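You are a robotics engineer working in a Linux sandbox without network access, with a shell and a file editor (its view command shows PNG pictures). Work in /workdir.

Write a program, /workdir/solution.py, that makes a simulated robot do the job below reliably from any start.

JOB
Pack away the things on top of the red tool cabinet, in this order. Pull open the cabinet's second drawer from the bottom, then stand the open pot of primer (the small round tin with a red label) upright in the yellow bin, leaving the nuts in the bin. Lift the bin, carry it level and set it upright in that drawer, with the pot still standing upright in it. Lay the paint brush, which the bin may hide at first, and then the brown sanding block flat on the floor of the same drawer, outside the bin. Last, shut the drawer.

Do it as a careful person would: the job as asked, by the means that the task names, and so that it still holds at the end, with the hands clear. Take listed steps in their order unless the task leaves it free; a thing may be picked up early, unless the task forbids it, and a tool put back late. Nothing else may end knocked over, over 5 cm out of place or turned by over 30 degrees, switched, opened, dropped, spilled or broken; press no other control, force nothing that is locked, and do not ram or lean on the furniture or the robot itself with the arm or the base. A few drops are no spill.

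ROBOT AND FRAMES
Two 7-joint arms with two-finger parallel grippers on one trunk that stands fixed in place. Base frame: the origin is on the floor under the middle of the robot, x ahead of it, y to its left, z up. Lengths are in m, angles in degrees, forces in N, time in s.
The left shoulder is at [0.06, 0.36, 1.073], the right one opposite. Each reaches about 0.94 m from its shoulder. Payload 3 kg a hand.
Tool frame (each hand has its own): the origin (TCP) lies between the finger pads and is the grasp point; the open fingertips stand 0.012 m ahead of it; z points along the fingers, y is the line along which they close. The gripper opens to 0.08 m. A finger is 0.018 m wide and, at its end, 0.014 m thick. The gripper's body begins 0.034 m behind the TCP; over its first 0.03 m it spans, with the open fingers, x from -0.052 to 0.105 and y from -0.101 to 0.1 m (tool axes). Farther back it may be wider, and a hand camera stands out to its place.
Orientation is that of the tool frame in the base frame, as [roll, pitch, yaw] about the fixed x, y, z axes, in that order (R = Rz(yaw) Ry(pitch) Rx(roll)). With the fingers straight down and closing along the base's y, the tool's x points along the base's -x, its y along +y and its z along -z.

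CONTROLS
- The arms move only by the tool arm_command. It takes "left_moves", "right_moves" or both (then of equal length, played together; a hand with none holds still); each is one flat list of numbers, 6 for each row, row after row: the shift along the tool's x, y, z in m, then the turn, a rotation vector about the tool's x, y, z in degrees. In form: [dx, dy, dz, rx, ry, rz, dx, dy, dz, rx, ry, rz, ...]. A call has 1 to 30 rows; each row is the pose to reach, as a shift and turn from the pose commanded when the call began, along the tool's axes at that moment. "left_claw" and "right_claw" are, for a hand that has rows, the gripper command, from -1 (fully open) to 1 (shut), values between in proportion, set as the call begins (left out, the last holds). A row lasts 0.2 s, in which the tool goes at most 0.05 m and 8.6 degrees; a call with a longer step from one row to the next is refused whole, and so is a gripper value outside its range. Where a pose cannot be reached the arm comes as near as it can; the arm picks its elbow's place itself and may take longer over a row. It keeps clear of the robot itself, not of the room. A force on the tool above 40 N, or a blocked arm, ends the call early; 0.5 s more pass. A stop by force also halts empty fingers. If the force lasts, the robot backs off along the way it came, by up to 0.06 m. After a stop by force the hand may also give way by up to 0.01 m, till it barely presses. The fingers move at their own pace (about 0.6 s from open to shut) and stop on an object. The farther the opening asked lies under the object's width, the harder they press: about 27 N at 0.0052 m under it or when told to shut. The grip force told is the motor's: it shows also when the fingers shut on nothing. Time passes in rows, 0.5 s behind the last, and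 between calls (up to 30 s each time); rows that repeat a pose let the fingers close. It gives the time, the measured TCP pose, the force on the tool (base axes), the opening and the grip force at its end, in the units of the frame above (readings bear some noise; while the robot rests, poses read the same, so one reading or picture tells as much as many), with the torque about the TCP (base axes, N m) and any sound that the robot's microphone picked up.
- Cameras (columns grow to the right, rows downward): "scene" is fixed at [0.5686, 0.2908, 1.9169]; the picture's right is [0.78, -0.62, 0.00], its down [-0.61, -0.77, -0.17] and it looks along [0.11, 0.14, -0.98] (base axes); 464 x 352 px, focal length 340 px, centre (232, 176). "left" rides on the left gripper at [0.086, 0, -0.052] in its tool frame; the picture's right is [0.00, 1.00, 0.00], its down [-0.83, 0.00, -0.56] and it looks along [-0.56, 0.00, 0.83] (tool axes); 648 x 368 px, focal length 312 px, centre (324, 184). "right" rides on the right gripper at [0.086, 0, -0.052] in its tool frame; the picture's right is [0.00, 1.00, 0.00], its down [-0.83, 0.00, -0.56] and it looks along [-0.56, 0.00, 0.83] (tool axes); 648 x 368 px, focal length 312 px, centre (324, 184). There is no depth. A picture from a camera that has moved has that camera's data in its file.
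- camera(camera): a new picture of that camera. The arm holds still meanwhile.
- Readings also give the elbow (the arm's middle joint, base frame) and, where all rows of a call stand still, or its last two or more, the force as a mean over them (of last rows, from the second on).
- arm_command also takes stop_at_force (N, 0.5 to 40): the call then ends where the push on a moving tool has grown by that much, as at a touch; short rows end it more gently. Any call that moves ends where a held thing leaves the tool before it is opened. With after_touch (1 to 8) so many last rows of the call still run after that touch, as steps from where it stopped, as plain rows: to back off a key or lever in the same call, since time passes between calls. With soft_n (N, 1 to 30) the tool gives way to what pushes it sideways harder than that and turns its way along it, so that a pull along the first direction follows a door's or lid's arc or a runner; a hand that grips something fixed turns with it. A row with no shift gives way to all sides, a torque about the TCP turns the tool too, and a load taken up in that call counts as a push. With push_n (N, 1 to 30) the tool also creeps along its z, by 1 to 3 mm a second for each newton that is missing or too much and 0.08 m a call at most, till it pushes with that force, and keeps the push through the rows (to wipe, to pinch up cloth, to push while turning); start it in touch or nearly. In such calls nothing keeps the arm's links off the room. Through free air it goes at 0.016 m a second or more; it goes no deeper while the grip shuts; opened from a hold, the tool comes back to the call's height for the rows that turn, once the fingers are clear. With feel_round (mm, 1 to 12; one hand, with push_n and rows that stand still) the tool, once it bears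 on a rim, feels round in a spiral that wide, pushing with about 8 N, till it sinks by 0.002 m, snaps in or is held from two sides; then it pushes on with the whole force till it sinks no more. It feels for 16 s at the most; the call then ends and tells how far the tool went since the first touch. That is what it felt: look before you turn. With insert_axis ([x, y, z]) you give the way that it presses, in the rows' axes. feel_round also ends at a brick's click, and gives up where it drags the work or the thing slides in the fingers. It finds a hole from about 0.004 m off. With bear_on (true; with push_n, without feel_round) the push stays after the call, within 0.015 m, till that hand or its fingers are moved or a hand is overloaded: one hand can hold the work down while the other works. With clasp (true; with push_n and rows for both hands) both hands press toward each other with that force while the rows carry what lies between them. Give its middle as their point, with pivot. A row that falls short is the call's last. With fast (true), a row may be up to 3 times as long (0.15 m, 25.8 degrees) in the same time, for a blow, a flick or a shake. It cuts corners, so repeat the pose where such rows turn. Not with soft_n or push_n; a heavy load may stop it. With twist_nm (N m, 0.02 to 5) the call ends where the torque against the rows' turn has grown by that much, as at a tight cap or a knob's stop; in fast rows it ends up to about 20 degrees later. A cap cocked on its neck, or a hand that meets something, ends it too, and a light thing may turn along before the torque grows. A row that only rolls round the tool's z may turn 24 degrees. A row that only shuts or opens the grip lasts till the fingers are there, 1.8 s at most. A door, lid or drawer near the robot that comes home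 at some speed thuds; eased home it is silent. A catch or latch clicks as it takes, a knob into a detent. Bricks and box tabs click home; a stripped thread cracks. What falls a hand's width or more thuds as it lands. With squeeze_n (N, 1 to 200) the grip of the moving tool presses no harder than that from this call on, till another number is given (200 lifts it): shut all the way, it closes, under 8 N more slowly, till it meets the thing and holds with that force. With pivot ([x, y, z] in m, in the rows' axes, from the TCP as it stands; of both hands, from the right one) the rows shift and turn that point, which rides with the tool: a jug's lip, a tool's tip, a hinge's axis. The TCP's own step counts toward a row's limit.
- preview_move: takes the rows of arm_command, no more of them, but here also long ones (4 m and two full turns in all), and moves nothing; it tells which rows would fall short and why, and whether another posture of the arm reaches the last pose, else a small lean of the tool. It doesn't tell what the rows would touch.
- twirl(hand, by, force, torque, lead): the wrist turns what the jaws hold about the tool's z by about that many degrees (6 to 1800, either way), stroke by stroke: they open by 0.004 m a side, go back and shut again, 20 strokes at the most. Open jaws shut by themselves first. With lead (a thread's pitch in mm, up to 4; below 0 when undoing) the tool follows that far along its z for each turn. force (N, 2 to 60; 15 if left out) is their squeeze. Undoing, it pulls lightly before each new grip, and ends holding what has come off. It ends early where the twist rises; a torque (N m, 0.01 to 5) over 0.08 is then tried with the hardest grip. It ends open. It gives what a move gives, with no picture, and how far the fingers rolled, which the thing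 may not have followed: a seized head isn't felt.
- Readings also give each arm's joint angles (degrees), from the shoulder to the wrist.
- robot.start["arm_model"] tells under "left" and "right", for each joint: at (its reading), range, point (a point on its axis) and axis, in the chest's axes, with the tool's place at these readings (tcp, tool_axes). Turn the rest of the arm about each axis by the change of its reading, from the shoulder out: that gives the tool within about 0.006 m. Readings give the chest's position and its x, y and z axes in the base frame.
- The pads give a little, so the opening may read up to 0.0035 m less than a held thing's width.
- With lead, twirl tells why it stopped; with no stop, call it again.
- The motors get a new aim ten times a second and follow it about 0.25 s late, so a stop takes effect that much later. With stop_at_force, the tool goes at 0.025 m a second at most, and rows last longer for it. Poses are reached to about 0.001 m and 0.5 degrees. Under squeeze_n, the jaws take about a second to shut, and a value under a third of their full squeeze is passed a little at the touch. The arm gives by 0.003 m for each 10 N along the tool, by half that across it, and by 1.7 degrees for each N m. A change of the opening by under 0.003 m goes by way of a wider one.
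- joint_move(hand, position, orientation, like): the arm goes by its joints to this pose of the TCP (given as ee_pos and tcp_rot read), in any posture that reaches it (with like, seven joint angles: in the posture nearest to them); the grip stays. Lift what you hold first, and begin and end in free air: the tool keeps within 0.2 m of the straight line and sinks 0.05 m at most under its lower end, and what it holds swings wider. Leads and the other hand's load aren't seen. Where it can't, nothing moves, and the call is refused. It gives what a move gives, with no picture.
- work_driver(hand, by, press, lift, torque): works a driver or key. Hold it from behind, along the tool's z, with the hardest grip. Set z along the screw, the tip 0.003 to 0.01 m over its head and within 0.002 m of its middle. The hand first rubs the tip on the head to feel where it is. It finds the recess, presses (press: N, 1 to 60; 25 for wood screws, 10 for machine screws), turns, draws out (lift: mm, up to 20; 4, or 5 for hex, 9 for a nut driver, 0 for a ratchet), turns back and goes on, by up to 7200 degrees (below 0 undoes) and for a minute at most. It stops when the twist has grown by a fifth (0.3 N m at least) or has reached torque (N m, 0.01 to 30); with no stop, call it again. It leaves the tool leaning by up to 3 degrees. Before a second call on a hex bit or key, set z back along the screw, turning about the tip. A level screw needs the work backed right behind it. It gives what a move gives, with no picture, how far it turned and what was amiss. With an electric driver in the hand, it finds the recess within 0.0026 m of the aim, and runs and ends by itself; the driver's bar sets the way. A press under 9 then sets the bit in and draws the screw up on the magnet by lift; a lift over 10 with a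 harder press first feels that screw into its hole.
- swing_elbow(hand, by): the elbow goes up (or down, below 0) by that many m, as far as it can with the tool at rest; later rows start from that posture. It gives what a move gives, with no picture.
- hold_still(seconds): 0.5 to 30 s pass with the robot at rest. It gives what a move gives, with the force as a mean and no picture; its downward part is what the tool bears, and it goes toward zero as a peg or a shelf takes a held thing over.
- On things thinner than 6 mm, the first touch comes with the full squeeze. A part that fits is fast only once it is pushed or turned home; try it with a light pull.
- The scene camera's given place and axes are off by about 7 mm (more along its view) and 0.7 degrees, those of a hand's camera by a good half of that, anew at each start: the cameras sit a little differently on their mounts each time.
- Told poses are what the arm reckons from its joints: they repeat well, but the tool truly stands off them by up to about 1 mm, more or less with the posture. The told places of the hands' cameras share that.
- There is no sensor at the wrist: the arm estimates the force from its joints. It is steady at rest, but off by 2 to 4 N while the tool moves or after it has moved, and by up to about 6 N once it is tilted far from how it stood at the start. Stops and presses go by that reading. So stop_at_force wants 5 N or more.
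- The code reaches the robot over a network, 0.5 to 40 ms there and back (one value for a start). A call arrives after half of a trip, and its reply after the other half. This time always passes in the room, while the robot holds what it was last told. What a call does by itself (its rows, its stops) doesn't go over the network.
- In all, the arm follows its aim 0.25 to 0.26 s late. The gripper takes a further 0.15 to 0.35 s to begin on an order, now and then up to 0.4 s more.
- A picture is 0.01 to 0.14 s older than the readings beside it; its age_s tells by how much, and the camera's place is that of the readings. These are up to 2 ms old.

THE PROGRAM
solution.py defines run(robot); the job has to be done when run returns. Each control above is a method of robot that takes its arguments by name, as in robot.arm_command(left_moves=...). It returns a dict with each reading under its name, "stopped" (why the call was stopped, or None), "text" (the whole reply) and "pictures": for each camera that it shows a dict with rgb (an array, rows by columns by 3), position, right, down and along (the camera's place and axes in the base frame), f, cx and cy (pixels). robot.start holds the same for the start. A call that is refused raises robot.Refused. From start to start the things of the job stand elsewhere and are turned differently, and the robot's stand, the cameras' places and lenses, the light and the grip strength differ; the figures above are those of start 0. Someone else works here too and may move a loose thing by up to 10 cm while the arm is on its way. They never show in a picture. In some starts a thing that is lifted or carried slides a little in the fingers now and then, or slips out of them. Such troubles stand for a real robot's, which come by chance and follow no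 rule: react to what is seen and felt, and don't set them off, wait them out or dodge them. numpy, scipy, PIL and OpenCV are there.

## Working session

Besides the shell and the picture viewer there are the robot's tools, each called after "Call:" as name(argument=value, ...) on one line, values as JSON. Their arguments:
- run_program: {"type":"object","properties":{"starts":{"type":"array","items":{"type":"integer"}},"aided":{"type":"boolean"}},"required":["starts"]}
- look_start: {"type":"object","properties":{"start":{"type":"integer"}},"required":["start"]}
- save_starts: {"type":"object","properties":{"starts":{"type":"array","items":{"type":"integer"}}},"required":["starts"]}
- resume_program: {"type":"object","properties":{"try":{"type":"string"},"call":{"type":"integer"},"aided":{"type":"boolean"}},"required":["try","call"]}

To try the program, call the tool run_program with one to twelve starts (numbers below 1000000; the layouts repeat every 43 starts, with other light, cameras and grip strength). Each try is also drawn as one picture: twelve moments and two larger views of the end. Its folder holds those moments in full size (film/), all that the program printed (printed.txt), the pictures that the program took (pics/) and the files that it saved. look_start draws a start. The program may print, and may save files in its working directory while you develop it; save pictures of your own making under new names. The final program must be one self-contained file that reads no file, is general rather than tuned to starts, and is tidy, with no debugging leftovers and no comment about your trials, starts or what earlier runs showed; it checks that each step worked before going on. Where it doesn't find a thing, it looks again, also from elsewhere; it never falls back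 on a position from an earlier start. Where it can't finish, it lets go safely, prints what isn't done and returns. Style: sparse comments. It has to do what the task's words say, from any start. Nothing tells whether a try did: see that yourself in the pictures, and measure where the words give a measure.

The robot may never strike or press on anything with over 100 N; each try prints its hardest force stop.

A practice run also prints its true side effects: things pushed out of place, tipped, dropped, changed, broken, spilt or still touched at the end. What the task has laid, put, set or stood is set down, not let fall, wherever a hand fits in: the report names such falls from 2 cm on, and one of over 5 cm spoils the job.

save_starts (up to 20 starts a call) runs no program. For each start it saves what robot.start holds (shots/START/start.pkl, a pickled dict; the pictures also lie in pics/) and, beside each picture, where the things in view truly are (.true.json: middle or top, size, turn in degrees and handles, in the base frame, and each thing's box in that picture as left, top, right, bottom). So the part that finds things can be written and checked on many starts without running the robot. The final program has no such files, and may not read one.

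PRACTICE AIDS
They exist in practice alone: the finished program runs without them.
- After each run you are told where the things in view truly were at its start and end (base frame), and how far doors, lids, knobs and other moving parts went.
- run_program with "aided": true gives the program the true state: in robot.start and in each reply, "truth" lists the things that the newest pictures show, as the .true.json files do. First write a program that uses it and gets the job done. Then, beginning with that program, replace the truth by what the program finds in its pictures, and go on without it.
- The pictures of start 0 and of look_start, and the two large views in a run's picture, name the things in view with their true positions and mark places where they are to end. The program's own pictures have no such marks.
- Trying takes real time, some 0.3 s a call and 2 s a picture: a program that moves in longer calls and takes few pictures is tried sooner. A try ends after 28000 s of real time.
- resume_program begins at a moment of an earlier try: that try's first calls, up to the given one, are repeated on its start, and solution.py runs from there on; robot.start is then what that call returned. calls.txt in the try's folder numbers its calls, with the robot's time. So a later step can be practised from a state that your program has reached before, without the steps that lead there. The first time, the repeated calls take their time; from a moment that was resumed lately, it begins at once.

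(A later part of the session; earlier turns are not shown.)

```bash
cd /workdir/dev; cat p6_job.py
```

```text
# ---------------------------------------------------------------- the job

Plan = namedtuple("Plan", "cost arm grasp place style path trail taken over")
Style = namedtuple("Style", "lift pull spin aside")
HOVER, LOWERING = 0.09, 0.03


class Planner:
    """Plans moves from what is known of the room."""

    def __init__(self, arms, things):
        self.arms, self.things = arms, things
        self.pot, self.bin, self.brush, self.block = things
        self.cabinet, self.out = None, 0.0

    def other(self, arm):
        return self.arms[1 - self.arms.index(arm)]

    def place_of(self, thing):
        if thing.pose is None:
            return None
        if thing is self.pot and self.bin.pose is not None:
            local = apply(inv(self.bin.pose), thing.pose[:3, 3])
            if (np.abs(local) < (*self.bin.half, .03)).all():
                return "bin"
        return "drawer" if thing.pose[2, 3] < MAT - .1 else "top"

    def boxes(self, without=None, grow=0.0, out=None):
        boxes = furniture(self.cabinet, self.out if out is None else out)
        for thing in self.things:
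            rides = thing is self.pot and without is self.bin and self.place_of(thing) == "bin"
            if thing.pose is not None and thing is not without and not rides:
                boxes += thing.boxes(grow if self.place_of(thing) == "top" else 0.0)
        return boxes

    def space(self, arm, boxes, riding=HAND_BALLS):
        other = self.other(arm)
        return Space(arm.kin, boxes, other.body(other.parked), riding)

    def tool_gaps(self, poses, boxes, riding):
        """Clearance of the hand, and of fingers and load, which may touch what things stand on."""
        return np.minimum(clearance(poses, np.vstack([HAND_BALLS, HAND_EDGES]), boxes + STAND),
                          clearance(poses, riding, boxes[2:] + STAND))

    def best_stroke(self, strokes, boxes, enough=8):
        """Of (price, arm, path, note), the best that an arm can run without steering: arm, path, posture, note."""
        found = []
        for price, arm, path, note in sorted(strokes, key=lambda s: s[0]):
            space = self.space(arm, boxes)
            if len(space.postures(path[-1], 24)):
                result = space.follow(space.postures(path[0], 36), path)
                if result:
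                    found.append((price + result[0], arm, path, result[1][0], note))
                    if len(found) == enough:
                        break
        return min(found, key=lambda f: f[0])[1:] if found else None

    def across_drawer(self):
        """Arms with places across the drawer's width, priced by how well they lie for the arm."""
        for arm, y in itertools.product(self.arms, (-.2, -.1, 0, .1, .2)):
            aside = abs(y - apply(inv(self.cabinet), arm.kin.shoulder)[1])
            yield abs(aside - .25) / 4 + abs(y) / 5, arm, y

    def handle_stroke(self, out):
        strokes = []
        for (price, arm, y), yaw, roll in itertools.product(self.across_drawer(), (0, -28, 28), (90, -90)):
            G = self.cabinet @ flat(-self.out, y, HANDLE, yaw) @ turn("y", 98) @ turn("z", roll + 180)
            end = shift(*self.cabinet[:3, 0] * (self.out - out)) @ G
            strokes.append((price + abs(yaw) / 400, arm, through([G @ shift(z=-.04), G, end @ shift(z=-.025)]), G))
        return self.best_stroke(strokes, self.boxes(), 16)

    def hook_stroke(self, out):
        """Shut fingers dip in behind the drawer's front and draw it on."""
        strokes, start = [], DRAWER_FRONT + .026 - self.out
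        for (price, arm, y), first, last, spin in itertools.product(
                self.across_drawer(), (-10, -22), (0, 15, 30), (0, 180)):
            keys = [self.cabinet @ pointing(x, y, z, 0, tilt) @ turn("z", spin) for x, z, tilt in (
                (start, .595, first), (start, .547, first), (DRAWER_FRONT + .009 + last / 7000 - out, .547, last))]
            keys.append(shift(*self.cabinet[:3, 0] * .03 + .045 * UP) @ keys[-1])
            strokes.append((price + (last - first) / 400, arm, through(keys), keys))
        return self.best_stroke(strokes, self.boxes(), 12)

    def wall_stroke(self, out):
        """The fingers pinch a side wall of the drawer and run it in to `out`."""
        strokes, way, boxes = [], self.out - out, self.boxes()
        for side, x, tilt, spin in itertools.product((-1, 1), (-.055, -.08, -.11), (-20, -10, 0, 12, 25), (0, 180)):
            G = self.cabinet @ pointing(x - way, side * WALL, WALL_TOP - .008, 0, tilt) @ turn("z", spin)
            if self.tool_gaps([G, G @ shift(z=-.03), G @ shift(z=-.06)], boxes, finger_balls(.034)).min() > .004:
                end = shift(*self.cabinet[:3, 0] * way) @ G
                path = through([G @ shift(z=-.06), G, end, shift(z=.04) @ end])
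                strokes += [(abs(tilt) / 200 + np.linalg.norm(G[:2, 3] - arm.kin.shoulder[:2]) / 8, arm, path, G)
                            for arm in self.arms]
        return self.best_stroke(strokes, furniture(self.cabinet, 0)[:8] + boxes[12:], 16)

    def shut_stroke(self):
        """Shut fingertips push the handle home, leaning further back as it goes in."""
        strokes = []
        for (price, arm, y), first, (last, spin) in itertools.product(
                self.across_drawer(), (-48, -25, -5, 8, 18), ((-48, 0), (-72, 180))):
            keys = [self.cabinet @ pointing(x, y, z, 0, tilt) @ shift(.009, 0, -.012) @ turn("z", spin)
                    for x, z, tilt in ((-self.out - .028, .541, first if self.out > .08 else last),
                                       (-min(self.out, .025) - .004, HANDLE, last), (-.002, HANDLE, last))]
            touching = shift(*self.cabinet[:3, 0] * .02) @ keys[0]
            if min(self.tool_gaps(keys[0], self.boxes(), finger_balls(0))[0],
                   clearance(touching, np.vstack([HAND_BALLS, HAND_EDGES]), self.boxes())[0]) > .005:
                strokes.append((price + (first - last) / 400, arm, through(keys), keys))
        return self.best_stroke(strokes, furniture(self.cabinet, 0), 12)

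    def drag_stroke(self, thing):
        """A fingertip presses on a thing that lies too far off for a grasp and draws it nearer."""
        strokes, boxes, outline = [], self.boxes(without=thing), thing.balls()
        for arm, point, veer, tilt, length in itertools.product(
                self.arms, thing.press_points, (0, -25, 25, -50, 50), (20, 35, 45, 52), (.16, .1, .05)):
            p = apply(thing.pose, point)
            outward = p - arm.kin.shoulder
            heading = np.degrees(np.arctan2(outward[1], outward[0]))
            way = -length * turn("z", heading + veer)[:3, 0]
            slid = [shift(*way * k) @ thing.pose for k in (.2, .4, .6, .8, 1)]
            gaps = clearance([thing.pose] + slid, outline, boxes[2:])
            reach = np.linalg.norm((outward + way)[:2])
            if gaps[1:].min() < min(gaps[0], .015) or gaps[-1] < .015 or not self.on_mat(slid[-1], outline):
                continue
            keys = [pointing(*q, heading + 180, t) @ shift(.009, 0, -.012) for q, t in (
                (p + .05 * UP + .1 * way + turn("z", heading)[:3, 0] * -tilt / 1500, tilt), (p + .012 * UP, tilt),
                (p, tilt), (p + way, max(10, tilt - 220 * length)))]
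            price = 4 * max(reach - .68, 0) + tilt / 100 + abs(veer) / 200 + 3 * abs(point[0]) + strain(gaps[-1], .05)
            if reach < .9 and self.tool_gaps(keys, boxes, finger_balls(0)).min() > .002:
                strokes.append((price, arm, through(keys), keys))
        return self.best_stroke(strokes, boxes, 5)

    def on_mat(self, T, outline):
        corners = apply(inv(self.cabinet) @ T, outline[:, :3])
        return (np.abs(corners[:, :2] - (.26, 0)) < (.205, .315)).all()

    def places_in_bin(self):
        return [(0.0, self.bin.pose @ flat(0, 0, .012, yaw)) for yaw in range(0, 360, 15)]

    def places_in_drawer(self, thing):
        """Priced so that the bin takes the far end and each thing leaves room for the next."""
        front = DRAWER_FRONT - self.out
        later = [t for t in (self.brush, self.block) if self.place_of(t) == "top"]
        shoulders = [apply(inv(self.cabinet), self.nearest_arm(t.pose).kin.shoulder)[1] for t in later]
        far_end = -np.sign(np.mean(shoulders)) if later else 1.0
        places = []
        for x, y, yaw in itertools.product(front / 2 + np.arange(-.06, .061, .03) - .002, np.arange(-.21, .211, .02),
                                           range(0, 360, 90 if thing is self.bin else 30)):
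            T = self.cabinet @ flat(x, y, DRAWER_FLOOR, yaw)
            if thing is self.bin:
                price = 4 * (.21 - far_end * y)
            else:
                price = abs(np.sin(np.radians(2 * yaw))) / 8
            places.append((price + abs(x - front / 2), T))
        places = self.free_places(thing, places)
        if thing is self.brush and self.block in later:
            spots = np.array([T for _, T in self.free_places(self.block, self.places_in_drawer(self.block))])
            hands = spots @ pointing(0, 0, .017, 0, 0)
            hands = hands[self.tool_gaps(hands, self.boxes(), finger_balls(.08)) > .012]
            outline = np.vstack([finger_balls(.08), moved(pointing(0, 0, .017, 0, 0), self.block.balls())])
            x, y = thing.half
            places = [(price + 2 * strain((clearance(hands, outline, [block(T, (-x, -y, 0), (x, y, .1))]) > .02).mean()
                                          if len(hands) else 0, .4), T) for price, T in places]
        return places

    def places_on_top(self, thing, arm):
        """Other free places on the mat, priced by their distance from the arm that is to take the thing on."""
        places, outline = [], thing.balls()
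        for x, y, spin in itertools.product(np.arange(.11, .42, .03), np.arange(-.27, .271, .03), range(-90, 91, 15)):
            T = flat(*apply(self.cabinet, (x, y, MAT)), yaw_of(thing.pose) + spin)
            reach = np.linalg.norm((T[:3, 3] - arm.kin.shoulder)[:2])
            way = np.linalg.norm(T[:3, 3] - thing.pose[:3, 3])
            if self.on_mat(T, outline) and (way > .035 or thing is self.bin and abs(spin) > 20):
                places.append((8 * max(reach - .66, 0) + way, T))
        return self.free_places(thing, places, ample=.05)

    def free_places(self, thing, places, ample=.025):
        gaps = clearance([T for _, T in places], thing.balls(), self.boxes(without=thing)[2:])
        return [(price + strain(g, ample), T) for (price, T), g in zip(places, gaps) if g > .01]

    def nearest_arm(self, T):
        return min(self.arms, key=lambda arm: np.linalg.norm(T[:3, 3] - arm.kin.shoulder))

    def carry_way(self, arm, A, B, style):
        """Upright poses of a thing from A to just over B."""
        a, b, yaw = A[:3, 3], B[:3, 3], yaw_of(A)
        end = yaw + wrap(yaw_of(B) - yaw) + style.spin
        inward = unit((arm.kin.shoulder - a) * (1, 1, 0))
        height = max(MAT + style.lift, a[2])
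        keys = [(*a, yaw)]
        if a[2] < height:
            keys += [(*a[:2], min(a[2] + .02, height), yaw), (*(a + style.pull * inward)[:2], height, yaw)]
        if b[2] < MAT - .1:
            y = np.clip(apply(inv(self.cabinet), b)[1] + style.aside, -.24, .24)
            if a[2] > MAT - .1:
                keys.append((*apply(self.cabinet, (-.165, y, height)), (yaw + 2 * end) / 3))
            else:
                keys = keys[:1]
            keys.append((*b[:2], min(.58, a[2]), end))
        else:
            keys.append((*b[:2], height, end))
        return level_way(keys), level_way([keys[-1], (*b[:2], b[2] + LOWERING, end)])[1:]

    def trace(self, thing, arm, grasp, place, style, start=None, held=False, guide=None):
        """The whole course of one way to move a thing, or None. It begins at the hover unless the thing is held."""
        boxes = self.boxes(without=thing)
        over, down = self.carry_way(arm, thing.pose, place, style)
        riding = np.vstack([finger_balls(grasp.width), moved(inv(grasp.T), thing.balls())])
        carried = [T @ grasp.T for T in over + down]
        gaps = self.tool_gaps(carried, boxes, riding)
        if (gaps < np.minimum(.007, gaps[0] - .001 + .004 * np.arange(len(gaps)))).any():
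            return None
        roll = turn("x", -thing.sag * np.sign(grasp.T[1, 3]))
        carried[1:] = [T @ pose(grasp.T[:3, 3], roll[:3, :3] @ grasp.T[:3, :3]) for T in (over + down)[1:]]
        down_to = shift(z=-LOWERING) @ carried[-1]
        reach = [] if held else through([carried[0] @ shift(z=-HOVER), carried[0]])[:-1]
        path = reach + carried + through([down_to, down_to @ shift(z=-.06)])
        space = self.space(arm, boxes)
        if not all(len(arm.kin.postures(T, 30)) for T in path[::2]):
            return None
        starts = space.postures(path[0], 40) if start is None else arm.kin.settle(start[None], path[0], 8)[0]
        result = space.follow(starts, path, free=range(len(reach) + 2, len(reach) + len(carried)))
        if result is None and guide is not None:
            result = space.retrace(guide, path)
        if result is None:
            return None
        cost = result[0] + strain(gaps, .03).mean() + len(path) / 150
        if thing.press_points and self.bin.pose is not None:
            cost += strain(min(np.linalg.norm((T - self.bin.pose)[:2, 3]) for T in over) - .12, .15)
        return Plan(cost, arm, grasp, place, style, path, result[1], len(reach), len(reach) + len(over) - 1)

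    def grips(self, thing):
        """The ways in which an arm can take a thing where it stands, as (price, arm, grasp)."""
        boxes, grasps, found = self.boxes(without=thing), thing.grasps(), []
        poses = thing.pose @ np.array([g.T for g in grasps])
        fingers = finger_balls(max(g.opening for g in grasps))
        gaps = np.min([self.tool_gaps(poses @ shift(z=-d), boxes, fingers) for d in (0, .03, .06)], 0)
        for arm in self.arms:
            space = self.space(arm, boxes)
            for grasp, G, spare in zip(grasps, poses, gaps):
                if spare > .002:
                    room = space.best_room(G, G @ shift(z=-HOVER))
                    if room > 0:
                        found.append((grasp.price + strain(spare, .02) + strain(room, .04), arm, grasp))
        return found

    def styles(self, thing, place):
        into_bin = thing is self.pot and abs(place[2, 3] - MAT) > .005
        lifts = (.145,) if into_bin else (.035, .06, .145)
        asides = (0, -.15, .15) if place[2, 3] < MAT - .1 else (0,)
        change = wrap(yaw_of(place) - yaw_of(thing.pose))
        spins = (0, -360 * np.sign(change)) if abs(change) > 60 else (0,)
        return [Style(lift, pull, spin, aside) for pull, aside in itertools.product((.02, .1), asides)
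                for spin in spins for lift in lifts]

    def plan_move(self, thing, places, grips, start=None, effort=70):
        """The best way found to take a thing to one of the priced places. With `start` it is held already."""
        if not places or not grips:
            return None
        boxes = self.boxes(without=thing)
        spaces = {arm: self.space(arm, boxes) for arm in self.arms}
        spots = np.array([T for _, T in places])
        yaws = yaw_of(spots.transpose(1, 2, 0))
        gaps = np.array([self.tool_gaps(spots @ grasp.T, boxes, finger_balls(min(.08, grasp.width + .025)))
                         for _, _, grasp in grips])
        prices = np.add.outer([g[0] for g in grips], [p[0] for p in places])
        prices += strain(gaps, .02) + np.abs(wrap(yaws - yaw_of(thing.pose))) / 600
        queue, best = np.where(gaps > .005, prices, np.inf), None
        while effort > 0:
            g, p = np.unravel_index(np.argmin(queue), queue.shape)
            if queue[g, p] + .45 >= (best.cost if best else np.inf):
                break
            _, arm, grasp = grips[g]
            plan, styles = None, self.styles(thing, spots[p])
            over = shift(z=min(MAT + styles[0].lift - spots[p, 2, 3], .2)) @ spots[p]
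            room = spaces[arm].best_room(spots[p] @ grasp.T, over @ grasp.T)
            if room > 0:
                plan = next(filter(None, (self.trace(thing, arm, grasp, spots[p], style, start, start is not None)
                                          for style in styles)), None)
            effort -= .03 if room <= 0 else 5 if plan else 2
            if plan:
                plan = plan._replace(cost=prices[g, p] + plan.cost + strain(room, .03))
                best = plan if best is None or plan.cost < best.cost else best
            alike = np.exp(-np.linalg.norm(spots[:, :3, 3] - spots[p, :3, 3], axis=1) / .08
                           - np.abs(wrap(yaws - yaws[p])) / 30)
            queue[g] += alike * (.4 if room > 0 else .1)
            queue[g, p] = np.inf
        return best

    def can_fill(self, arm, bin_pose):
        """How freely the arm could lower the pot into a bin that stands there."""
        space = self.space(arm, furniture(self.cabinet, self.out))
        poses = [bin_pose @ pointing(.05, 0, .079, yaw, 10) for yaw in (90, -90)]
        return max(space.best_room(T, shift(z=.135) @ T) for T in poses)

    def places_for_bin(self):
        """Places on the mat where the bin can be filled and leaves the way to the pot free."""
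        arm = self.nearest_arm(self.bin.pose)
        pot = self.pot.pose[:3, 3]
        wrist = pot + .2 * unit((self.nearest_arm(self.pot.pose).kin.shoulder - pot) * (1, 1, 0))
        places = [(price + 8 * max(.28 - np.linalg.norm(T[:3, 3] - wrist), 0), T)
                  for price, T in self.places_on_top(self.bin, arm)]
        return [(price + strain(room, .08), T) for price, T in sorted(places, key=lambda p: p[0])[:300]
                if (room := self.can_fill(arm, T)) > .02]

    def viewpoint(self, target, span, used=()):
        """An arm and its postures that aim the hand camera at a target from `span` away, far from used places."""
        boxes, options = self.boxes(), []
        for arm, heading, lean in itertools.product(self.arms, range(0, 360, 30), (0, 15, 30)):
            T = pointing(0, 0, 0, yaw_of(self.cabinet) + heading, 34 - lean)
            eye = target - span * (T @ arm.mount)[:3, 2]
            T = shift(*eye - (T @ arm.mount)[:3, 3]) @ T
            sight = np.linspace(eye, target, 20)[:-2]
            if min(distance(sight, box).min() for box in boxes[:17] + STAND) > .01:
                space = self.space(arm, boxes, arm.riding())
                q = space.postures(T, 24)
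                if len(q):
                    price = strain(space.room(q)) + np.abs(q - arm.q).sum(1) / 800 + lean / 100
                    price += abs(np.sin(np.radians(heading))) + sum(3 * strain(np.linalg.norm(eye - e), .3) for e in used)
                    options.append((price.min(), arm, q[np.argsort(price)[:3]]))
        return min(options, key=lambda o: o[0])[1:] if options else None
```

```bash
cd /workdir/dev; cat p7_run.py aided.py dbg.py
```

```text
class Job(Planner):
    """Does the steps in their order, and looks before and after each."""

    def __init__(self, robot):
        readings = dict(robot.start)
        super().__init__([Arm(robot, side, readings) for side in SIDES], [Pot(), Bin(), Brush(), Block()])
        self.robot, self.readings = robot, readings

    def go(self, arm, goals):
        """Moves an empty hand to one of some postures, wide of the loose things where it can."""
        goals = np.atleast_2d(goals)
        for grow in (.1, .04, 0):
            space = Space(arm.kin, self.boxes(grow=grow), self.other(arm).body(), arm.riding())
            if grow == 0 or space.room(np.vstack([arm.q, goals])).min() > 0:
                way = space.route(arm.q, goals, 150 if grow else 1500)
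                if way:
                    return arm.travel(way)
        raise Trouble(f"no free way for the {arm.side} arm")

    def choose_parking(self):
        """For each arm a folded posture that is out of the way and out of the scene camera's view."""
        eye = self.robot.start["pictures"]["scene"]["position"]
        watched = apply(self.cabinet, [(x, y, z) for y in np.linspace(-.33, .33, 7) for x, z in (
            (.03, MAT), (.25, MAT), (.47, MAT), (-.3, HANDLE), (-.15, DRAWER_FLOOR))])
        sight = np.linspace(watched, eye, 30)
        for arm in self.arms:
            q = np.array([(a, b, 0, c, 0, 180 - b - c, d) for a in range(-90, 31, 15)
                          for b, c in ((-45, 150), (-60, 155), (-70, 150)) for d in (-60, 0, 60)], float)
            space = Space(arm.kin, furniture(self.cabinet, .375), np.zeros((0, 4)), arm.riding())
            centres, radii, _ = arm.kin.body(q, arm.riding())
            hidden = [(np.linalg.norm(sight[:, :, None] - c, axis=3) < radii).any((0, 2)).mean() for c in centres]
            inward = (np.sign(arm.kin.shoulder[1]) * centres[..., 1] - radii).min(1)
            forward = (apply(inv(self.cabinet), centres)[..., 0] + radii).max(1)
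            cost = 8 * np.array(hidden) + 3 * strain(space.room(q)) + 3 * strain(inward, .2) + forward
            arm.parked = q[np.argmin(cost + np.abs(q - arm.q).sum(1) / 2000)]

    def park(self, *arms):
        for arm in sorted(arms or self.arms, key=lambda a: -a.T[0, 3]):
            if np.abs(arm.q - arm.parked).max() > 10:
                self.go(arm, arm.parked)

    def survey(self):
        self.park()
        self.eyes.survey()

    def look(self, target, span, used=()):
        """Takes a hand camera to where it sees the target. Gives its arm, or None."""
        arm, postures = self.viewpoint(target, span, used) or (None, None)
        if arm:
            self.park(self.other(arm))
            self.go(arm, postures)
        return arm

    def begin(self, stroke, opening):
        if stroke is None:
            raise Trouble("no arm can make the stroke")
        arm, path, q, note = stroke
        self.park(self.other(arm))
        arm.grip(opening)
        self.go(arm, q)
        return arm, path, note

    def drawer_x(self, arm):
        return apply(inv(self.cabinet), arm.T[:3, 3])[0]

    def run_drawer(self, stroke, out, opening, width, away):
        """Grips the handle or a side wall and runs the drawer to `out`."""
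        arm, _, G = self.begin(stroke, opening)
        self.eyes.note(arm, self.pot, "drawer")
        if not arm.slide(G, stop_at_force=10):
            arm.grip(0)
            x = self.drawer_x(arm)
            self.eyes.note(arm, self.pot, "drawergrip")
            if width / 4 < arm.opening < width + .01:
                arm.slide(shift(*self.cabinet[:3, 0] * (self.out - out)) @ arm.T, step=.012)
                self.set_out(self.out + x - self.drawer_x(arm))
            arm.grip(opening)
        arm.slide(away(arm.T))

    def draw_out(self, stroke, out):
        arm, _, (_, dipped, end, _) = self.begin(stroke, 0)
        if not arm.slide(dipped, stop_at_force=8):
            arm.slide(end, step=.012, angle=2)
            self.set_out(max(self.out, out + self.cabinet[:3, 0] @ (end[:3, 3] - arm.T[:3, 3])))
        arm.slide(shift(*self.cabinet[:3, 0] * .03 + .045 * UP) @ arm.T)

    @staticmethod
    def first_stroke(plan, outs):
        return next(((stroke, out) for out in outs if (stroke := plan(out))), (None, 0))

    def open_drawer(self):
        for _ in range(5):
            if self.out > .325:
                return
            if self.out < .11:
                self.run_drawer(*self.first_stroke(self.handle_stroke, (.16, .14, .12)), .06, .026,
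                                lambda T: T @ shift(z=-.025))
            else:
                self.draw_out(*self.first_stroke(self.hook_stroke, (.365, .35, .335)))
            self.survey()
        raise Trouble("the drawer did not come open")

    def push_home(self, stroke):
        arm, _, (start, near, home) = self.begin(stroke, 0)
        self.eyes.note(arm, self.pot, "push")
        if not arm.slide(near, step=.01, angle=2):
            arm.slide(shift(*self.cabinet[:3, 0] * .012) @ home, step=.005, stop_at_force=18)
        self.set_out(max(0.0, self.cabinet[:3, 0] @ (home[:3, 3] - arm.T[:3, 3]) - .002))
        arm.slide(shift(*self.cabinet[:3, 0] * -.025) @ arm.T)

    def shut_drawer(self):
        for _ in range(7):
            stroke = self.shut_stroke()
            if stroke:
                self.push_home(stroke)
            else:
                outs = [out for out in (.22, .24, .26, .29) if out < self.out - .02]
                self.run_drawer(*self.first_stroke(self.wall_stroke, outs), .034, .008, lambda T: shift(z=.04) @ T)
            self.survey()
            if self.out < .006:
                return
        raise Trouble("the drawer did not shut")

    def set_out(self, out):
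        for thing in self.things:
            if thing.pose is not None and thing.pose[2, 3] < MAT - .1:
                thing.pose = shift(*self.cabinet[:3, 0] * (self.out - out)) @ thing.pose
        self.out = out

    def drag(self, thing):
        arm, _, keys = self.begin(self.drag_stroke(thing), 0)
        before = thing.pose
        if not self.eyes.inspect(arm, thing):
            return
        if gap(before, thing.pose)[0] < .025 and gap(before, thing.pose)[1] < 10:
            point = apply(inv(before), keys[2][:3, 3])
            above, touch, end = (shift(*apply(thing.pose, point) - keys[2][:3, 3]) @ T for T in keys[1:])
            if not arm.slide(above, stop_at_force=8) and arm.slide(shift(z=-.008) @ touch, .004, stop_at_force=5):
                arm.slide(shift(z=arm.T[2, 3] - touch[2, 3]) @ end, .008, 2, push_n=8,
                          insert_axis=(-arm.T[2, :3]).tolist())
            arm.slide(shift(z=.04) @ arm.T @ shift(z=-.02))

    def take(self, thing, plan, places):
        """Looks from the hover, grips the thing and lifts it. Gives the plan as it now stands, or None."""
        arm = plan.arm
        self.park(self.other(arm))
        arm.grip(.08)
        self.go(arm, plan.trail[0])
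        for _ in range(3):
            before = thing.pose
            if not self.eyes.inspect(arm, thing) or gap(before, thing.pose)[0] > .03 or gap(before, thing.pose)[1] > 15:
                return None
            plan = self.trace(thing, arm, plan.grasp, plan.place, plan.style, arm.q, guide=plan.trail)
            if plan is None:
                return None
            if gap(before, thing.pose)[0] < .01:
                break
            arm.slide(plan.path[0])
        if plan.grasp.opening < .08:
            arm.grip(plan.grasp.opening)
        G = plan.path[plan.taken]
        arm.slide(G @ shift(z=-.04))
        blocked = arm.slide(G, stop_at_force=8)
        if not blocked:
            arm.grip(0)
            if self.holds(arm, plan.grasp):
                self.eyes.note(arm, thing, "gripped")
                lifted = plan.path[plan.taken + 1]
                if not arm.slide(lifted, step=.005, angle=1.5) and self.holds(arm, plan.grasp):
                    self.eyes.note(arm, thing, "lifted")
                    return plan
        self.let_go(arm, plan.grasp)
        return None

    @staticmethod
    def holds(arm, grasp):
        return max(.0008, grasp.width - .008) < arm.opening < grasp.width + .008

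    def let_go(self, arm, grasp):
        arm.grip(min(.08, grasp.width + .025))
        arm.slide(arm.T @ shift(z=-.06))

    def deliver(self, thing, plan):
        """Carries a held thing to its place and sets it down there."""
        arm, grasp = plan.arm, plan.grasp
        space = self.space(arm, self.boxes(without=thing))
        start, low = plan.taken + 2, len(plan.path) - 3
        stopped = arm.carry(space, plan.path[start:plan.over + 1], plan.trail[start:plan.over + 1])
        if not stopped:
            self.eyes.note(arm, thing, "over")
            stopped = arm.carry(space, plan.path[plan.over + 1:low], plan.trail[plan.over + 1:low])
        if not stopped:
            self.eyes.note(arm, thing, "low")
            arm.slide(shift(z=-.012) @ plan.path[low], step=.005, stop_at_force=5 + .9 * thing.weight)
            self.eyes.note(arm, thing, "down")
            if thing is self.bin and self.place_of(self.pot) == "bin":
                self.pot.pose = plan.place @ inv(thing.pose) @ self.pot.pose
            thing.pose = plan.place
        self.let_go(arm, grasp)
        self.eyes.note(arm, thing, "left")

    def next_move(self, thing, goal):
        """The thing to move next and its places: the goal if that can be reached, else somewhere handier."""
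        if goal == "bin":
            thing.pose = flat(*thing.pose[:3, 3], yaw_of(self.bin.pose))
            takers = [arm for arm in self.arms if self.can_fill(arm, self.bin.pose) > .005]
            if takers:
                yield thing, self.places_in_bin()
                if self.grips(thing):
                    yield thing, self.places_on_top(thing, takers[0])
            yield self.bin, self.places_for_bin()
            yield thing, self.places_on_top(thing, self.nearest_arm(self.bin.pose))
        else:
            yield thing, self.places_in_drawer(thing)
            if not thing.press_points:
                yield thing, self.places_on_top(thing, self.nearest_arm(thing.pose))

    def bring(self, thing, goal):
        """Moves a thing to the bin or the drawer, first nearer if it is out of easy reach."""
        for _ in range(8):
            if self.place_of(thing) == goal:
                return
            if thing.pose is None:
                raise Trouble(f"the {thing.name} was not found")
            for moving, places in self.next_move(thing, goal):
                plan = self.plan_move(moving, places, self.grips(moving))
                if plan:
                    NOTE(self, moving, plan)
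                    plan = self.take(moving, plan, places)
                    if plan:
                        self.deliver(moving, plan)
                    break
            else:
                if not thing.press_points:
                    raise Trouble(f"no arm can move the {thing.name}")
                self.drag(thing)
            self.survey()
        raise Trouble(f"the {thing.name} did not get into the {goal}")

    def work(self):
        self.eyes.find_cabinet()
        self.choose_parking()
        self.survey()
        self.eyes.note(self.look(apply(self.cabinet, (.22, 0, MAT)), .45), self.pot, "overview")
        self.open_drawer()
        self.bring(self.pot, "bin")
        for thing in (self.bin, self.brush, self.block):
            self.bring(thing, "drawer")
        self.eyes.note(self.look(apply(self.cabinet, (-.16, 0, DRAWER_FLOOR)), .45), self.pot, "indrawer")
        self.shut_drawer()


def run(robot):
    Job(robot).work()


NAMES={'pot':'primer pot','bin':'nut bin','brush':'paint brush','sanding block':'sanding block'}
def NOTE(job,thing,plan):
    g=plan.grasp.T; P=inv(job.cabinet)@plan.place
    LOG('PLAN',thing.name,plan.arm.side,'cost %.2f'%plan.cost,'grasp',g[:3,3].round(3),'tilt %.0f'%np.degrees(np.arcsin(g[2,0])),'place',P[:3,3].round(3),'%.0f'%yaw_of(P),tuple(float(v) for v in plan.style),len(plan.path),'cpu %.0f'%_tm.process_time())
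class Eyes:
    def __init__(s,job):
        s.job=job; s.T={}; s.upd(job.robot.start); s.n=0
    def upd(s,rep):
        tr=rep.get('truth',[]); s.seen=set()
        for t in tr:
            if 'top' not in t: s.T[t['name']]=t; s.seen.add(t['name'])
    def tpose(s,th):
        t=s.T[NAMES[th.name]]
        return flat(*t['centre'][:2],t['centre'][2]-th.height/2,t['yaw']-90*(th.name=='bin'))
    def shoot(s,c,tag):
        j=s.job; rep=j.robot.camera(camera=c); _N[0]+=1; j.readings.update(rep); s.upd(rep); s.n+=1
        if 'pictures' in rep and rep['pictures']:
            d=dict(pic=rep['pictures'][c],cam=c,tag=tag,truth=dict(s.T),seen=s.seen,rd={k:v for k,v in rep.items() if k not in('pictures','truth')},cab=j.cabinet,belief={t.name:t.pose for t in j.things},out=j.out)
            SAVE('d%03d_%s_%s'%(_N[0],c,tag.replace(' ','')),d)
    def find_cabinet(s):
        t=s.T['fifth tool cabinet drawer']; ax=np.array(t['axis']); h=np.array(t['handles'][0])-ax*t['now']
        s.job.cabinet=flat(h[0],h[1],0,np.round(np.degrees(np.arctan2(-ax[1],-ax[0])))); s.job.out=t['now']
        for th in s.job.things:
            if NAMES[th.name] in s.T: th.pose=s.tpose(th)
    def survey(s):
        j=s.job; s.shoot('scene','survey'); out=s.T['fifth tool cabinet drawer']['now']
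        LOG('SURVEY out %.3f true %.3f'%(j.out,out)); j.set_out(out)
        for th in j.things:
            if NAMES[th.name] in s.seen: s.take(th)
    def take(s,th):
        T=s.tpose(th)
        if th.name=='pot' and th.pose is not None: T=flat(*T[:3,3],yaw_of(th.pose))
        if th.pose is not None and (gap(T,th.pose)[0]>.004 or gap(T,th.pose)[1]>3): LOG('  MOVED',th.name,(T[:3,3]-th.pose[:3,3]).round(3),'%.0f'%gap(T,th.pose)[1],'tilt',s.T[NAMES[th.name]]['tilt'])
        th.pose=T
    def inspect(s,arm,th):
        s.shoot(arm.side,'hover_'+th.name)
        if NAMES[th.name] not in s.seen: LOG('NOT SEEN',th.name); return False
        s.take(th); return True
    def note(s,arm,th,tag):
        s.shoot(arm.side,tag+'_'+th.name); t=s.T[NAMES[th.name]]
        LOG('  NOTE',tag,th.name,t['centre'],t['yaw'],'tilt',t['tilt'],'in hand',apply(inv(arm.T),t['centre']).round(3),'pot tilt',s.T['primer pot']['tilt'])
import pickle as _pk, time as _tm
_N=[0]; _LOG=[None]
def LOG(*a):
    if _LOG[0] is None: _LOG[0]=open('log.txt','w',buffering=1)
    print(*a,file=_LOG[0])
def DBG(arm,control,args,reply):
    if control=='refused': LOG('   REFUSED',arm.side,np.round(args,1),reply); return
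    _N[0]+=1
    e=''
    if control=='joint_move': e='dq %.1f'%np.abs(arm.q-args['like']).max()
    else: e=' '.join(f'{k}={(np.round(v,2) if not k.endswith("moves") else len(v)//6)}' for k,v in args.items()).replace(arm.side+'_','')
    LOG(f"  #{_N[0]} {reply['clock']} {arm.side[0]} {control[:5]} {e} p{arm.read('ee_pos').round(3).tolist()} F{arm.read('ft_force').tolist()} T{arm.read('ft_torque').tolist()} w{arm.opening} {arm.read('finger_force')} q{arm.q.round().astype(int).tolist()}",(reply['stopped'] or '').split(';')[0].replace('stopped in ','STOP '), *[l for l in reply['text'].split('\n') if 'heard' in l])
def SAVE(name,p):
    _pk.dump(p,open(name+'.pkl','wb'))
```

View /workdir/start0/pics/000_scene.png

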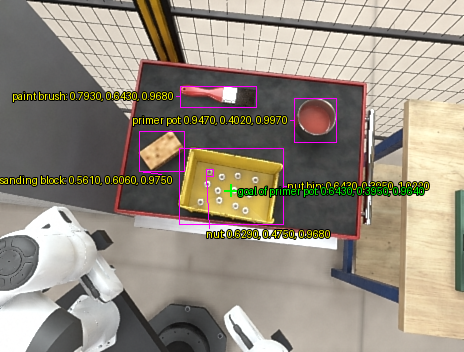

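```bash
cd /workdir; cat dev/util.py dev/pk.py dev/mont.py dev/fake.py; ls runs/018_start0; ls shots/3; python3 -c "
import json;print(json.dumps(json.load(open('shots/3/pics/000_scene.true.json')))[:3000])"
```

```text
import json,pickle,numpy as np,cv2
def truth(s,d='shots'):
    T={}
    for c in ['left','right','scene']:
        for t in json.load(open(f'/workdir/{d}/{s}/pics/000_{c}.true.json'))['things']:
            if 'top' in t: T['binfloor']=t
            else: T[t['name']]=t
    return T
def start(s): return pickle.load(open(f'/workdir/shots/{s}/start.pkl','rb'))
def cab(s):
    t=truth(s)['fifth tool cabinet drawer']; a=np.round(np.degrees(np.arctan2(-t['axis'][1],-t['axis'][0])))
    return np.array(t['handles'][0][:2]),a
def tobase(s,P):
    o,a=cab(s); c,sn=np.cos(np.radians(a)),np.sin(np.radians(a)); P=np.asarray(P,float)
    return np.stack([o[0]+c*P[...,0]-sn*P[...,1],o[1]+sn*P[...,0]+c*P[...,1],P[...,2]],-1)
def proj(p,P):
    d=np.asarray(P,float)-p['position']; z=d@p['along']
    z=np.where(z>0.01,z,np.nan)
    return np.stack([p['cx']+p['f']*(d@p['right'])/z,p['cy']+p['f']*(d@p['down'])/z],-1)
def ray(p,u,v):
    return np.array(p['along'])+np.array(p['right'])*(u-p['cx'])/p['f']+np.array(p['down'])*(v-p['cy'])/p['f']
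def hit(p,u,v,z,ax=2):
    r=ray(p,u,v); return p['position']+r*(z-p['position'][ax])/r[ax]
def tri(obs):
    A=np.zeros((3,3)); b=np.zeros(3)
    for p,u,v in obs:
        r=ray(p,u,v); r/=np.linalg.norm(r); M=np.eye(3)-np.outer(r,r); A+=M; b+=M@p['position']
    return np.linalg.solve(A,b)
def loadpic(f):
    if f.endswith('.pkl'): return pickle.load(open(f,'rb'))
    p={k:(np.array(v) if isinstance(v,list) else v) for k,v in json.load(open(f[:-4]+'.json')).items()}; p['rgb']=cv2.imread(f)[:,:,::-1].copy(); return p
import sys,pickle,cv2,numpy as np
out,cols,scale=sys.argv[1],int(sys.argv[2]),float(sys.argv[3]); ims=[]
for f in sys.argv[4:]:
    im=cv2.resize(pickle.load(open(f,'rb'))['pic']['rgb'][:,:,::-1],None,fx=scale,fy=scale,interpolation=cv2.INTER_AREA if scale<1 else cv2.INTER_CUBIC)
    cv2.putText(im,f.replace('runs/','').replace('start','')[:-4],(3,12),0,0.4,(0,255,0),1); ims.append(im)
h=max(i.shape[0] for i in ims); w=max(i.shape[1] for i in ims)
W=np.zeros((h*((len(ims)+cols-1)//cols),w*cols,3),np.uint8)
for k,i in enumerate(ims): W[k//cols*h:k//cols*h+i.shape[0],k%cols*w:k%cols*w+i.shape[1]]=i
cv2.imwrite(out,W)
import sys,cv2,numpy as np
out,cols,scale=sys.argv[1],int(sys.argv[2]),float(sys.argv[3])
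ims=[]
for f in sys.argv[4:]:
    im=cv2.resize(cv2.imread(f),None,fx=scale,fy=scale,interpolation=cv2.INTER_AREA if scale<1 else cv2.INTER_CUBIC)
    cv2.putText(im,'/'.join(f.split('/')[-3:]).replace('runs/','').replace('/pics','')[:-4],(3,12),0,0.4,(0,255,0),1); ims.append(im)
h=max(i.shape[0] for i in ims); w=max(i.shape[1] for i in ims)
W=np.zeros((h*((len(ims)+cols-1)//cols),w*cols,3),np.uint8)
for k,i in enumerate(ims): W[k//cols*h:k//cols*h+i.shape[0],k%cols*w:k%cols*w+i.shape[1]]=i
cv2.imwrite(out,W)
import sys,time,io,contextlib,traceback,os
sys.path.insert(0,'/workdir/dev'); os.environ['OMP_NUM_THREADS']='1'; os.environ['OPENBLAS_NUM_THREADS']='1'
import numpy as np, util
src=''.join(open('/workdir/dev/'+f).read() for f in 'p0_head.py p1_kin.py p2_plan.py p3_arm.py p4_things.py dbg.py aided.py p6_job.py p7_run.py'.split())
open('/tmp/fk_%d.py'%os.getpid(),'w').write(src); exec(compile(src,'/tmp/fk_%d.py'%os.getpid(),'exec'))
class Fake:
    class Refused(Exception): pass
    def __init__(s,n,jolt=None):
        s.start=util.start(n); T=util.truth(n); s.kin={h:Kinematics(h,s.start) for h in SIDES}
        s.q={h:np.array(s.start[h+'_joint angles'],float) for h in SIDES}; s.w={h:.08 for h in SIDES}
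        o,a=util.cab(n); s.C=flat(*o,0,a); s.out=0; s.things=[Pot(),Bin(),Brush(),Block()]; s.held={}; s.clock=0; s.calls=0; s.minroom=1; s.tt=T
        for th in s.things:
            t=T[NAMES[th.name]]; th.pose=flat(*t['centre'][:2],MAT,t['yaw']-90*(th.name=='bin'))
        s.start['truth']=s.truth(); s.jolt=jolt; s.rng=np.random.default_rng(n)
    def truth(s):
        d=dict(s.tt['fifth tool cabinet drawer']); d['now']=s.out; d['handles']=[apply(s.C,(-s.out,0,.538))]; d['axis']=-s.C[:3,0]
        return [d]+[dict(name=NAMES[t.name],centre=(t.pose[:3,3]+UP*t.height/2).round(4).tolist(),yaw=round(yaw_of(t.pose)+90*(t.name=='bin'),1),tilt=0) for t in s.things]
    def reply(s,stopped=None):
        s.calls+=1; r=dict(clock=round(s.clock,1),stopped=stopped,text='',pictures={})
        for h in SIDES:
            T=s.kin[h].tool(s.q[h]); r.update({h+'_ee_pos':T[:3,3],h+'_tcp_rot':Rotation.from_matrix(T[:3,:3]).as_euler('xyz',degrees=True),h+'_joint angles':s.q[h],h+'_grip_width':round(s.w[h],4),h+'_ft_force':[0,0,0],h+'_ft_torque':[0,0,0],h+'_finger_force':0})
        return r
    def camera(s,camera): return dict(s.reply(),truth=s.truth())
    def hold_still(s,seconds): return s.reply()
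    def inbin(s): return np.linalg.norm(s.things[0].pose[:3,3]-s.things[1].pose[:3,3])<.05
    def setout(s,out):
        for t in s.things:
            if t.pose[2,3]<.5: t.pose=shift(*s.C[:3,0]*(s.out-out))@t.pose
        s.out=out
    def put(s,h,q,drag=False):
        A=s.kin[h].tool(s.q[h]); s.q[h]=q; T=s.kin[h].tool(q); hd=s.held.get(h)
        if hd=='handle': s.setout(s.out-(T[:3,3]-A[:3,3])@s.C[:3,0])
        elif hd:
            th,g=hd; new=T@inv(g)
            if th.name=='bin': new=flat(*(T[:3,3]-flat(0,0,0,yaw_of(new))[:3,:3]@g[:3,3]),yaw_of(new))
            if th.name=='bin' and s.inbin(): s.things[0].pose=new@inv(th.pose)@s.things[0].pose
            th.pose=new
        elif s.w[h]<.001:
            tips=apply(inv(s.C)@T,[(x,0,z) for x in(-.009,.009) for z in (.012,0,-.012,-.024)]); tips=tips[(tips[:,2]<.558)&(tips[:,2]>.5)]
            if len(tips):
                if tips[:,0].mean()>.02-s.out and s.out>.05: s.setout(max(s.out,.044-tips[:,0].min()))
                else:
                    s.setout(max(0,min(s.out,-.004-tips[:,0].max())))
                    if tips[:,0].max()>-.003: return 'touch'
            tip=apply(T,(-.009,0,.012))
            for th in s.things[2:]:
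                l=apply(inv(th.pose),tip)
                if (np.abs(l[:2])<th.half).all() and l[2]<th.height+(.002 if drag else -.001):
                    if drag: th.pose=shift(*(tip-apply(A,(-.009,0,.012)))*(1,1,0))@th.pose
                    elif T[2,3]<A[2,3]: return 'touch'
        o='left' if h=='right' else 'right'; c,r,_=s.kin[o].body(s.q[o],HAND_BALLS)
        bx=furniture(s.C,s.out)+[b for t in s.things if not(hd and hd!='handle' and (hd[0] is t or (hd[0].name=='bin' and t.name=='pot'))) for b in t.boxes()]
        room=Space(s.kin[h],bx,np.column_stack([c[0],r]),HAND_BALLS).room(q)[0]
        if room<min(-.004,s.minroom): print('TIGHT %.3f'%room,h,q.round(),T[:3,3].round(3))
        s.minroom=min(s.minroom,room)
        if hd and hd!='handle':
            z=hd[0].pose[2,3]; base=DRAWER_FLOOR if z<.6 else (MAT+.012*(hd[0].name=='pot' and s.inbin()))
            if -.02<z-base<0 and T[2,3]<A[2,3] and (z<.6 or apply(inv(s.C),hd[0].pose[:3,3])[0]>.03): return 'touch'
    def joint_move(s,hand,position,orientation,like):
        s.clock+=1.3
        for q in np.linspace(s.q[hand],like,5)[1:]: s.put(hand,q)
        return s.reply()
    def arm_command(s,**k):
        h='left' if 'left_moves' in k else 'right'; T0=s.kin[h].tool(s.q[h]); rows=np.reshape(k[h+'_moves'],(-1,6)); s.clock+=.5+.2*len(rows)
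        if h+'_claw' in k:
            w=(1-k[h+'_claw'])*.04
            if w<.001 and s.w[h]>.001:
                if np.abs(apply(inv(s.C),T0[:3,3])[[0,2]]-(-s.out,HANDLE)).max()<.01: s.held[h]='handle'; w=.026
                if np.abs(np.abs(apply(inv(s.C),T0[:3,3])[1:])-(WALL,.494)).max()<.005: s.held[h]='handle'; w=.006
                for th in s.things:
                    g=inv(th.pose)@T0
                    for G in th.grasps():
                        if (np.linalg.norm(G.T[:3,3]-g[:3,3])<.006 or th.name=='pot' and abs(np.hypot(*g[:2,3])-.05)+abs(g[2,3]-.067)<.005): s.held[h]=(th,g); w=G.width
            elif w>s.w[h] and h in s.held:
                hd=s.held.pop(h)
                if hd!='handle':
                    th=hd[0]; z=th.pose[2,3]; th.pose=flat(*th.pose[:2,3],DRAWER_FLOOR if z<.6 else (MAT+.012*(th.name=='pot' and s.inbin())),yaw_of(th.pose))
            s.w[h]=w
        prev=T0
        for r in rows:
            T=T0@pose(r[:3],Rotation.from_rotvec(r[3:],degrees=True).as_matrix()); d,a=gap(prev,T); prev=T
            if d>.05 or a>8.6: raise s.Refused('long row')
            q,ok=s.kin[h].settle(s.q[h][None],T,6)
            if not ok[0] or s.kin[h].slack(q[0])<0: print('SHORT',h,q[0].round(),ok); break
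            if s.put(h,q[0],'push_n' in k) and 'stop_at_force' in k: return s.reply('touch')
        return s.reply()
def one(n,verbose=False):
    f=Fake(n); buf=io.StringIO(); _LOG[0]=buf; _N[0]=0; t=time.process_time(); res='ok'
    with contextlib.redirect_stdout(buf):
        try: run(f)
        except Trouble as e: res='TROUBLE '+str(e)
        except Exception: res='CRASH '+traceback.format_exc()
    txt=buf.getvalue(); open('/tmp/fake_%d.txt'%n,'w').write(txt)
    return f'{n}: {res} calls {f.calls} clock {f.clock:.0f} cpu {time.process_time()-t:.0f} room {f.minroom:.3f} plans {txt.count("PLAN")} drags {txt.count("push_n")} short {txt.count("SHORT")} outs {[l.split()[-1] for l in txt.splitlines() if l.startswith("SURVEY")][2:3]} end {f.out:.3f}'
if __name__=='__main__':
    from multiprocessing import Pool
    L=[int(a) for a in sys.argv[1:]] or range(43)
    with Pool(2) as p:
        for r in p.imap(one,L): print(r,flush=True)
calls.txt
d007_scene_survey.pkl
d012_left_overview_pot.pkl
d023_left_drawer_pot.pkl
d026_left_drawergrip_pot.pkl
d037_scene_survey.pkl
d057_scene_survey.pkl
d064_left_hover_pot.pkl
d069_left_gripped_pot.pkl
d071_left_lifted_pot.pkl
d074_left_over_pot.pkl
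d076_left_low_pot.pkl
d078_left_down_pot.pkl
d081_left_left_pot.pkl
d089_scene_survey.pkl
d096_left_hover_pot.pkl
d101_left_gripped_pot.pkl
d103_left_lifted_pot.pkl
d106_left_over_pot.pkl
d108_left_low_pot.pkl
d110_left_down_pot.pkl
d113_left_left_pot.pkl
d118_scene_survey.pkl
d123_left_hover_bin.pkl
d128_left_gripped_bin.pkl
d130_left_lifted_bin.pkl
d134_left_over_bin.pkl
d136_left_low_bin.pkl
d138_left_down_bin.pkl
d141_left_left_bin.pkl
d150_scene_survey.pkl
d158_left_hover_brush.pkl
d162_left_gripped_brush.pkl
d172_scene_survey.pkl
d180_left_hover_brush.pkl
d184_left_gripped_brush.pkl
d186_left_lifted_brush.pkl
d192_left_over_brush.pkl
d196_left_low_brush.pkl
d198_left_down_brush.pkl
d201_left_left_brush.pkl
d209_scene_survey.pkl
d215_left_hover_sandingblock.pkl
d219_left_gripped_sandingblock.pkl
d221_left_lifted_sandingblock.pkl
d227_left_over_sandingblock.pkl
d229_left_low_sandingblock.pkl
d231_left_down_sandingblock.pkl
d234_left_left_sandingblock.pkl
d242_scene_survey.pkl
d247_left_indrawer_pot.pkl
d254_left_push_pot.pkl
d268_scene_survey.pkl
film
film.png
pics
printed.txt
solution.py
pics
start.pkl
{"time_s": 0.0, "things": [{"name": "fifth tool cabinet drawer", "centre": [0.682, 0.541, 0.433], "handles": [[0.571, 0.43, 0.538]], "moves": "slides", "axis": [-0.71, -0.71, 0.0], "now": 0.0, "shut_open": [0.0, 0.375], "box": [182, 244, 303, 254]}, {"name": "primer pot", "centre": [0.878, 0.454, 0.997], "size": [0.104, 0.101, 0.074], "yaw": 48.0, "tilt": 0, "foot_top_z": [0.96, 1.034], "box": [274, 119, 310, 158]}, {"name": "nut bin", "top": [0.679, 0.537, 0.964], "size": [0.136, 0.221], "yaw": -135.0}, {"name": "nut bin", "centre": [0.679, 0.537, 1.022], "size": [0.15, 0.235, 0.125], "yaw": -135.0, "tilt": 0, "foot_top_z": [0.96, 1.085], "handles": [[0.598, 0.618, 1.025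]], "box": [186, 124, 271, 187]}, {"name": "paint brush", "centre": [0.854, 0.69, 0.968], "size": [0.22, 0.051, 0.017], "yaw": -105.0, "tilt": 0, "foot_top_z": [0.96, 0.977], "handles": [[0.871, 0.752, 0.968]], "box": [215, 87, 254, 124]}, {"name": "sanding block", "centre": [0.67, 0.758, 0.975], "size": [0.11, 0.062, 0.03], "yaw": 110.0, "tilt": 0, "foot_top_z": [0.96, 0.99], "box": [161, 112, 199, 141]}]}
```

```bash
cd /workdir; python3 dev/mont.py /tmp/m.png 4 1 $(for s in 1 2 3 5 7 9 10 11 12 13 15 16; do echo shots/$s/pics/000_scene.png; done)
```

```text
(no output)
```

View /tmp/m.png

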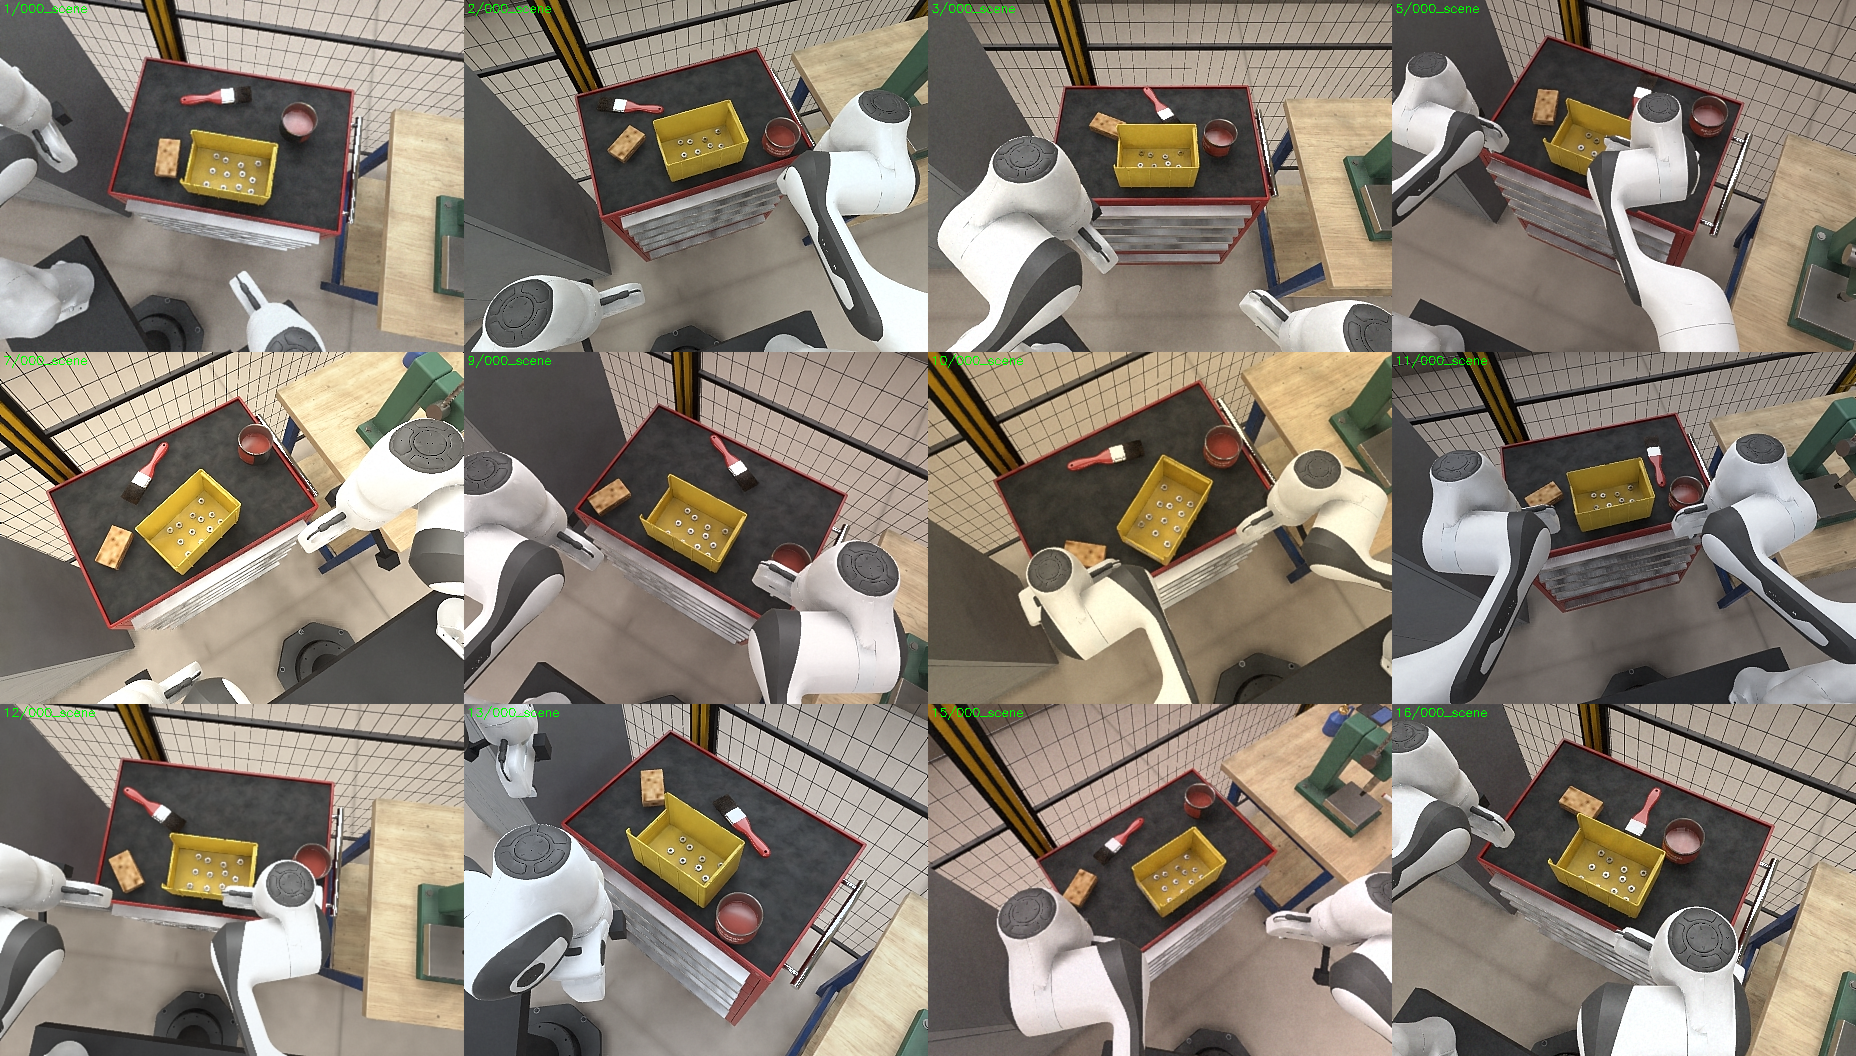

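```bash
cd /workdir; R=runs/018_start2; python3 dev/pk.py /tmp/m.png 3 0.95 $(ls $R/*overview* $R/*drawer_* $R/*hover* $R/*over_bin* $R/*over_pot* $R/*over_sand* $R/*indrawer* | sort -u | head -12)
```

```text
(no output)
```

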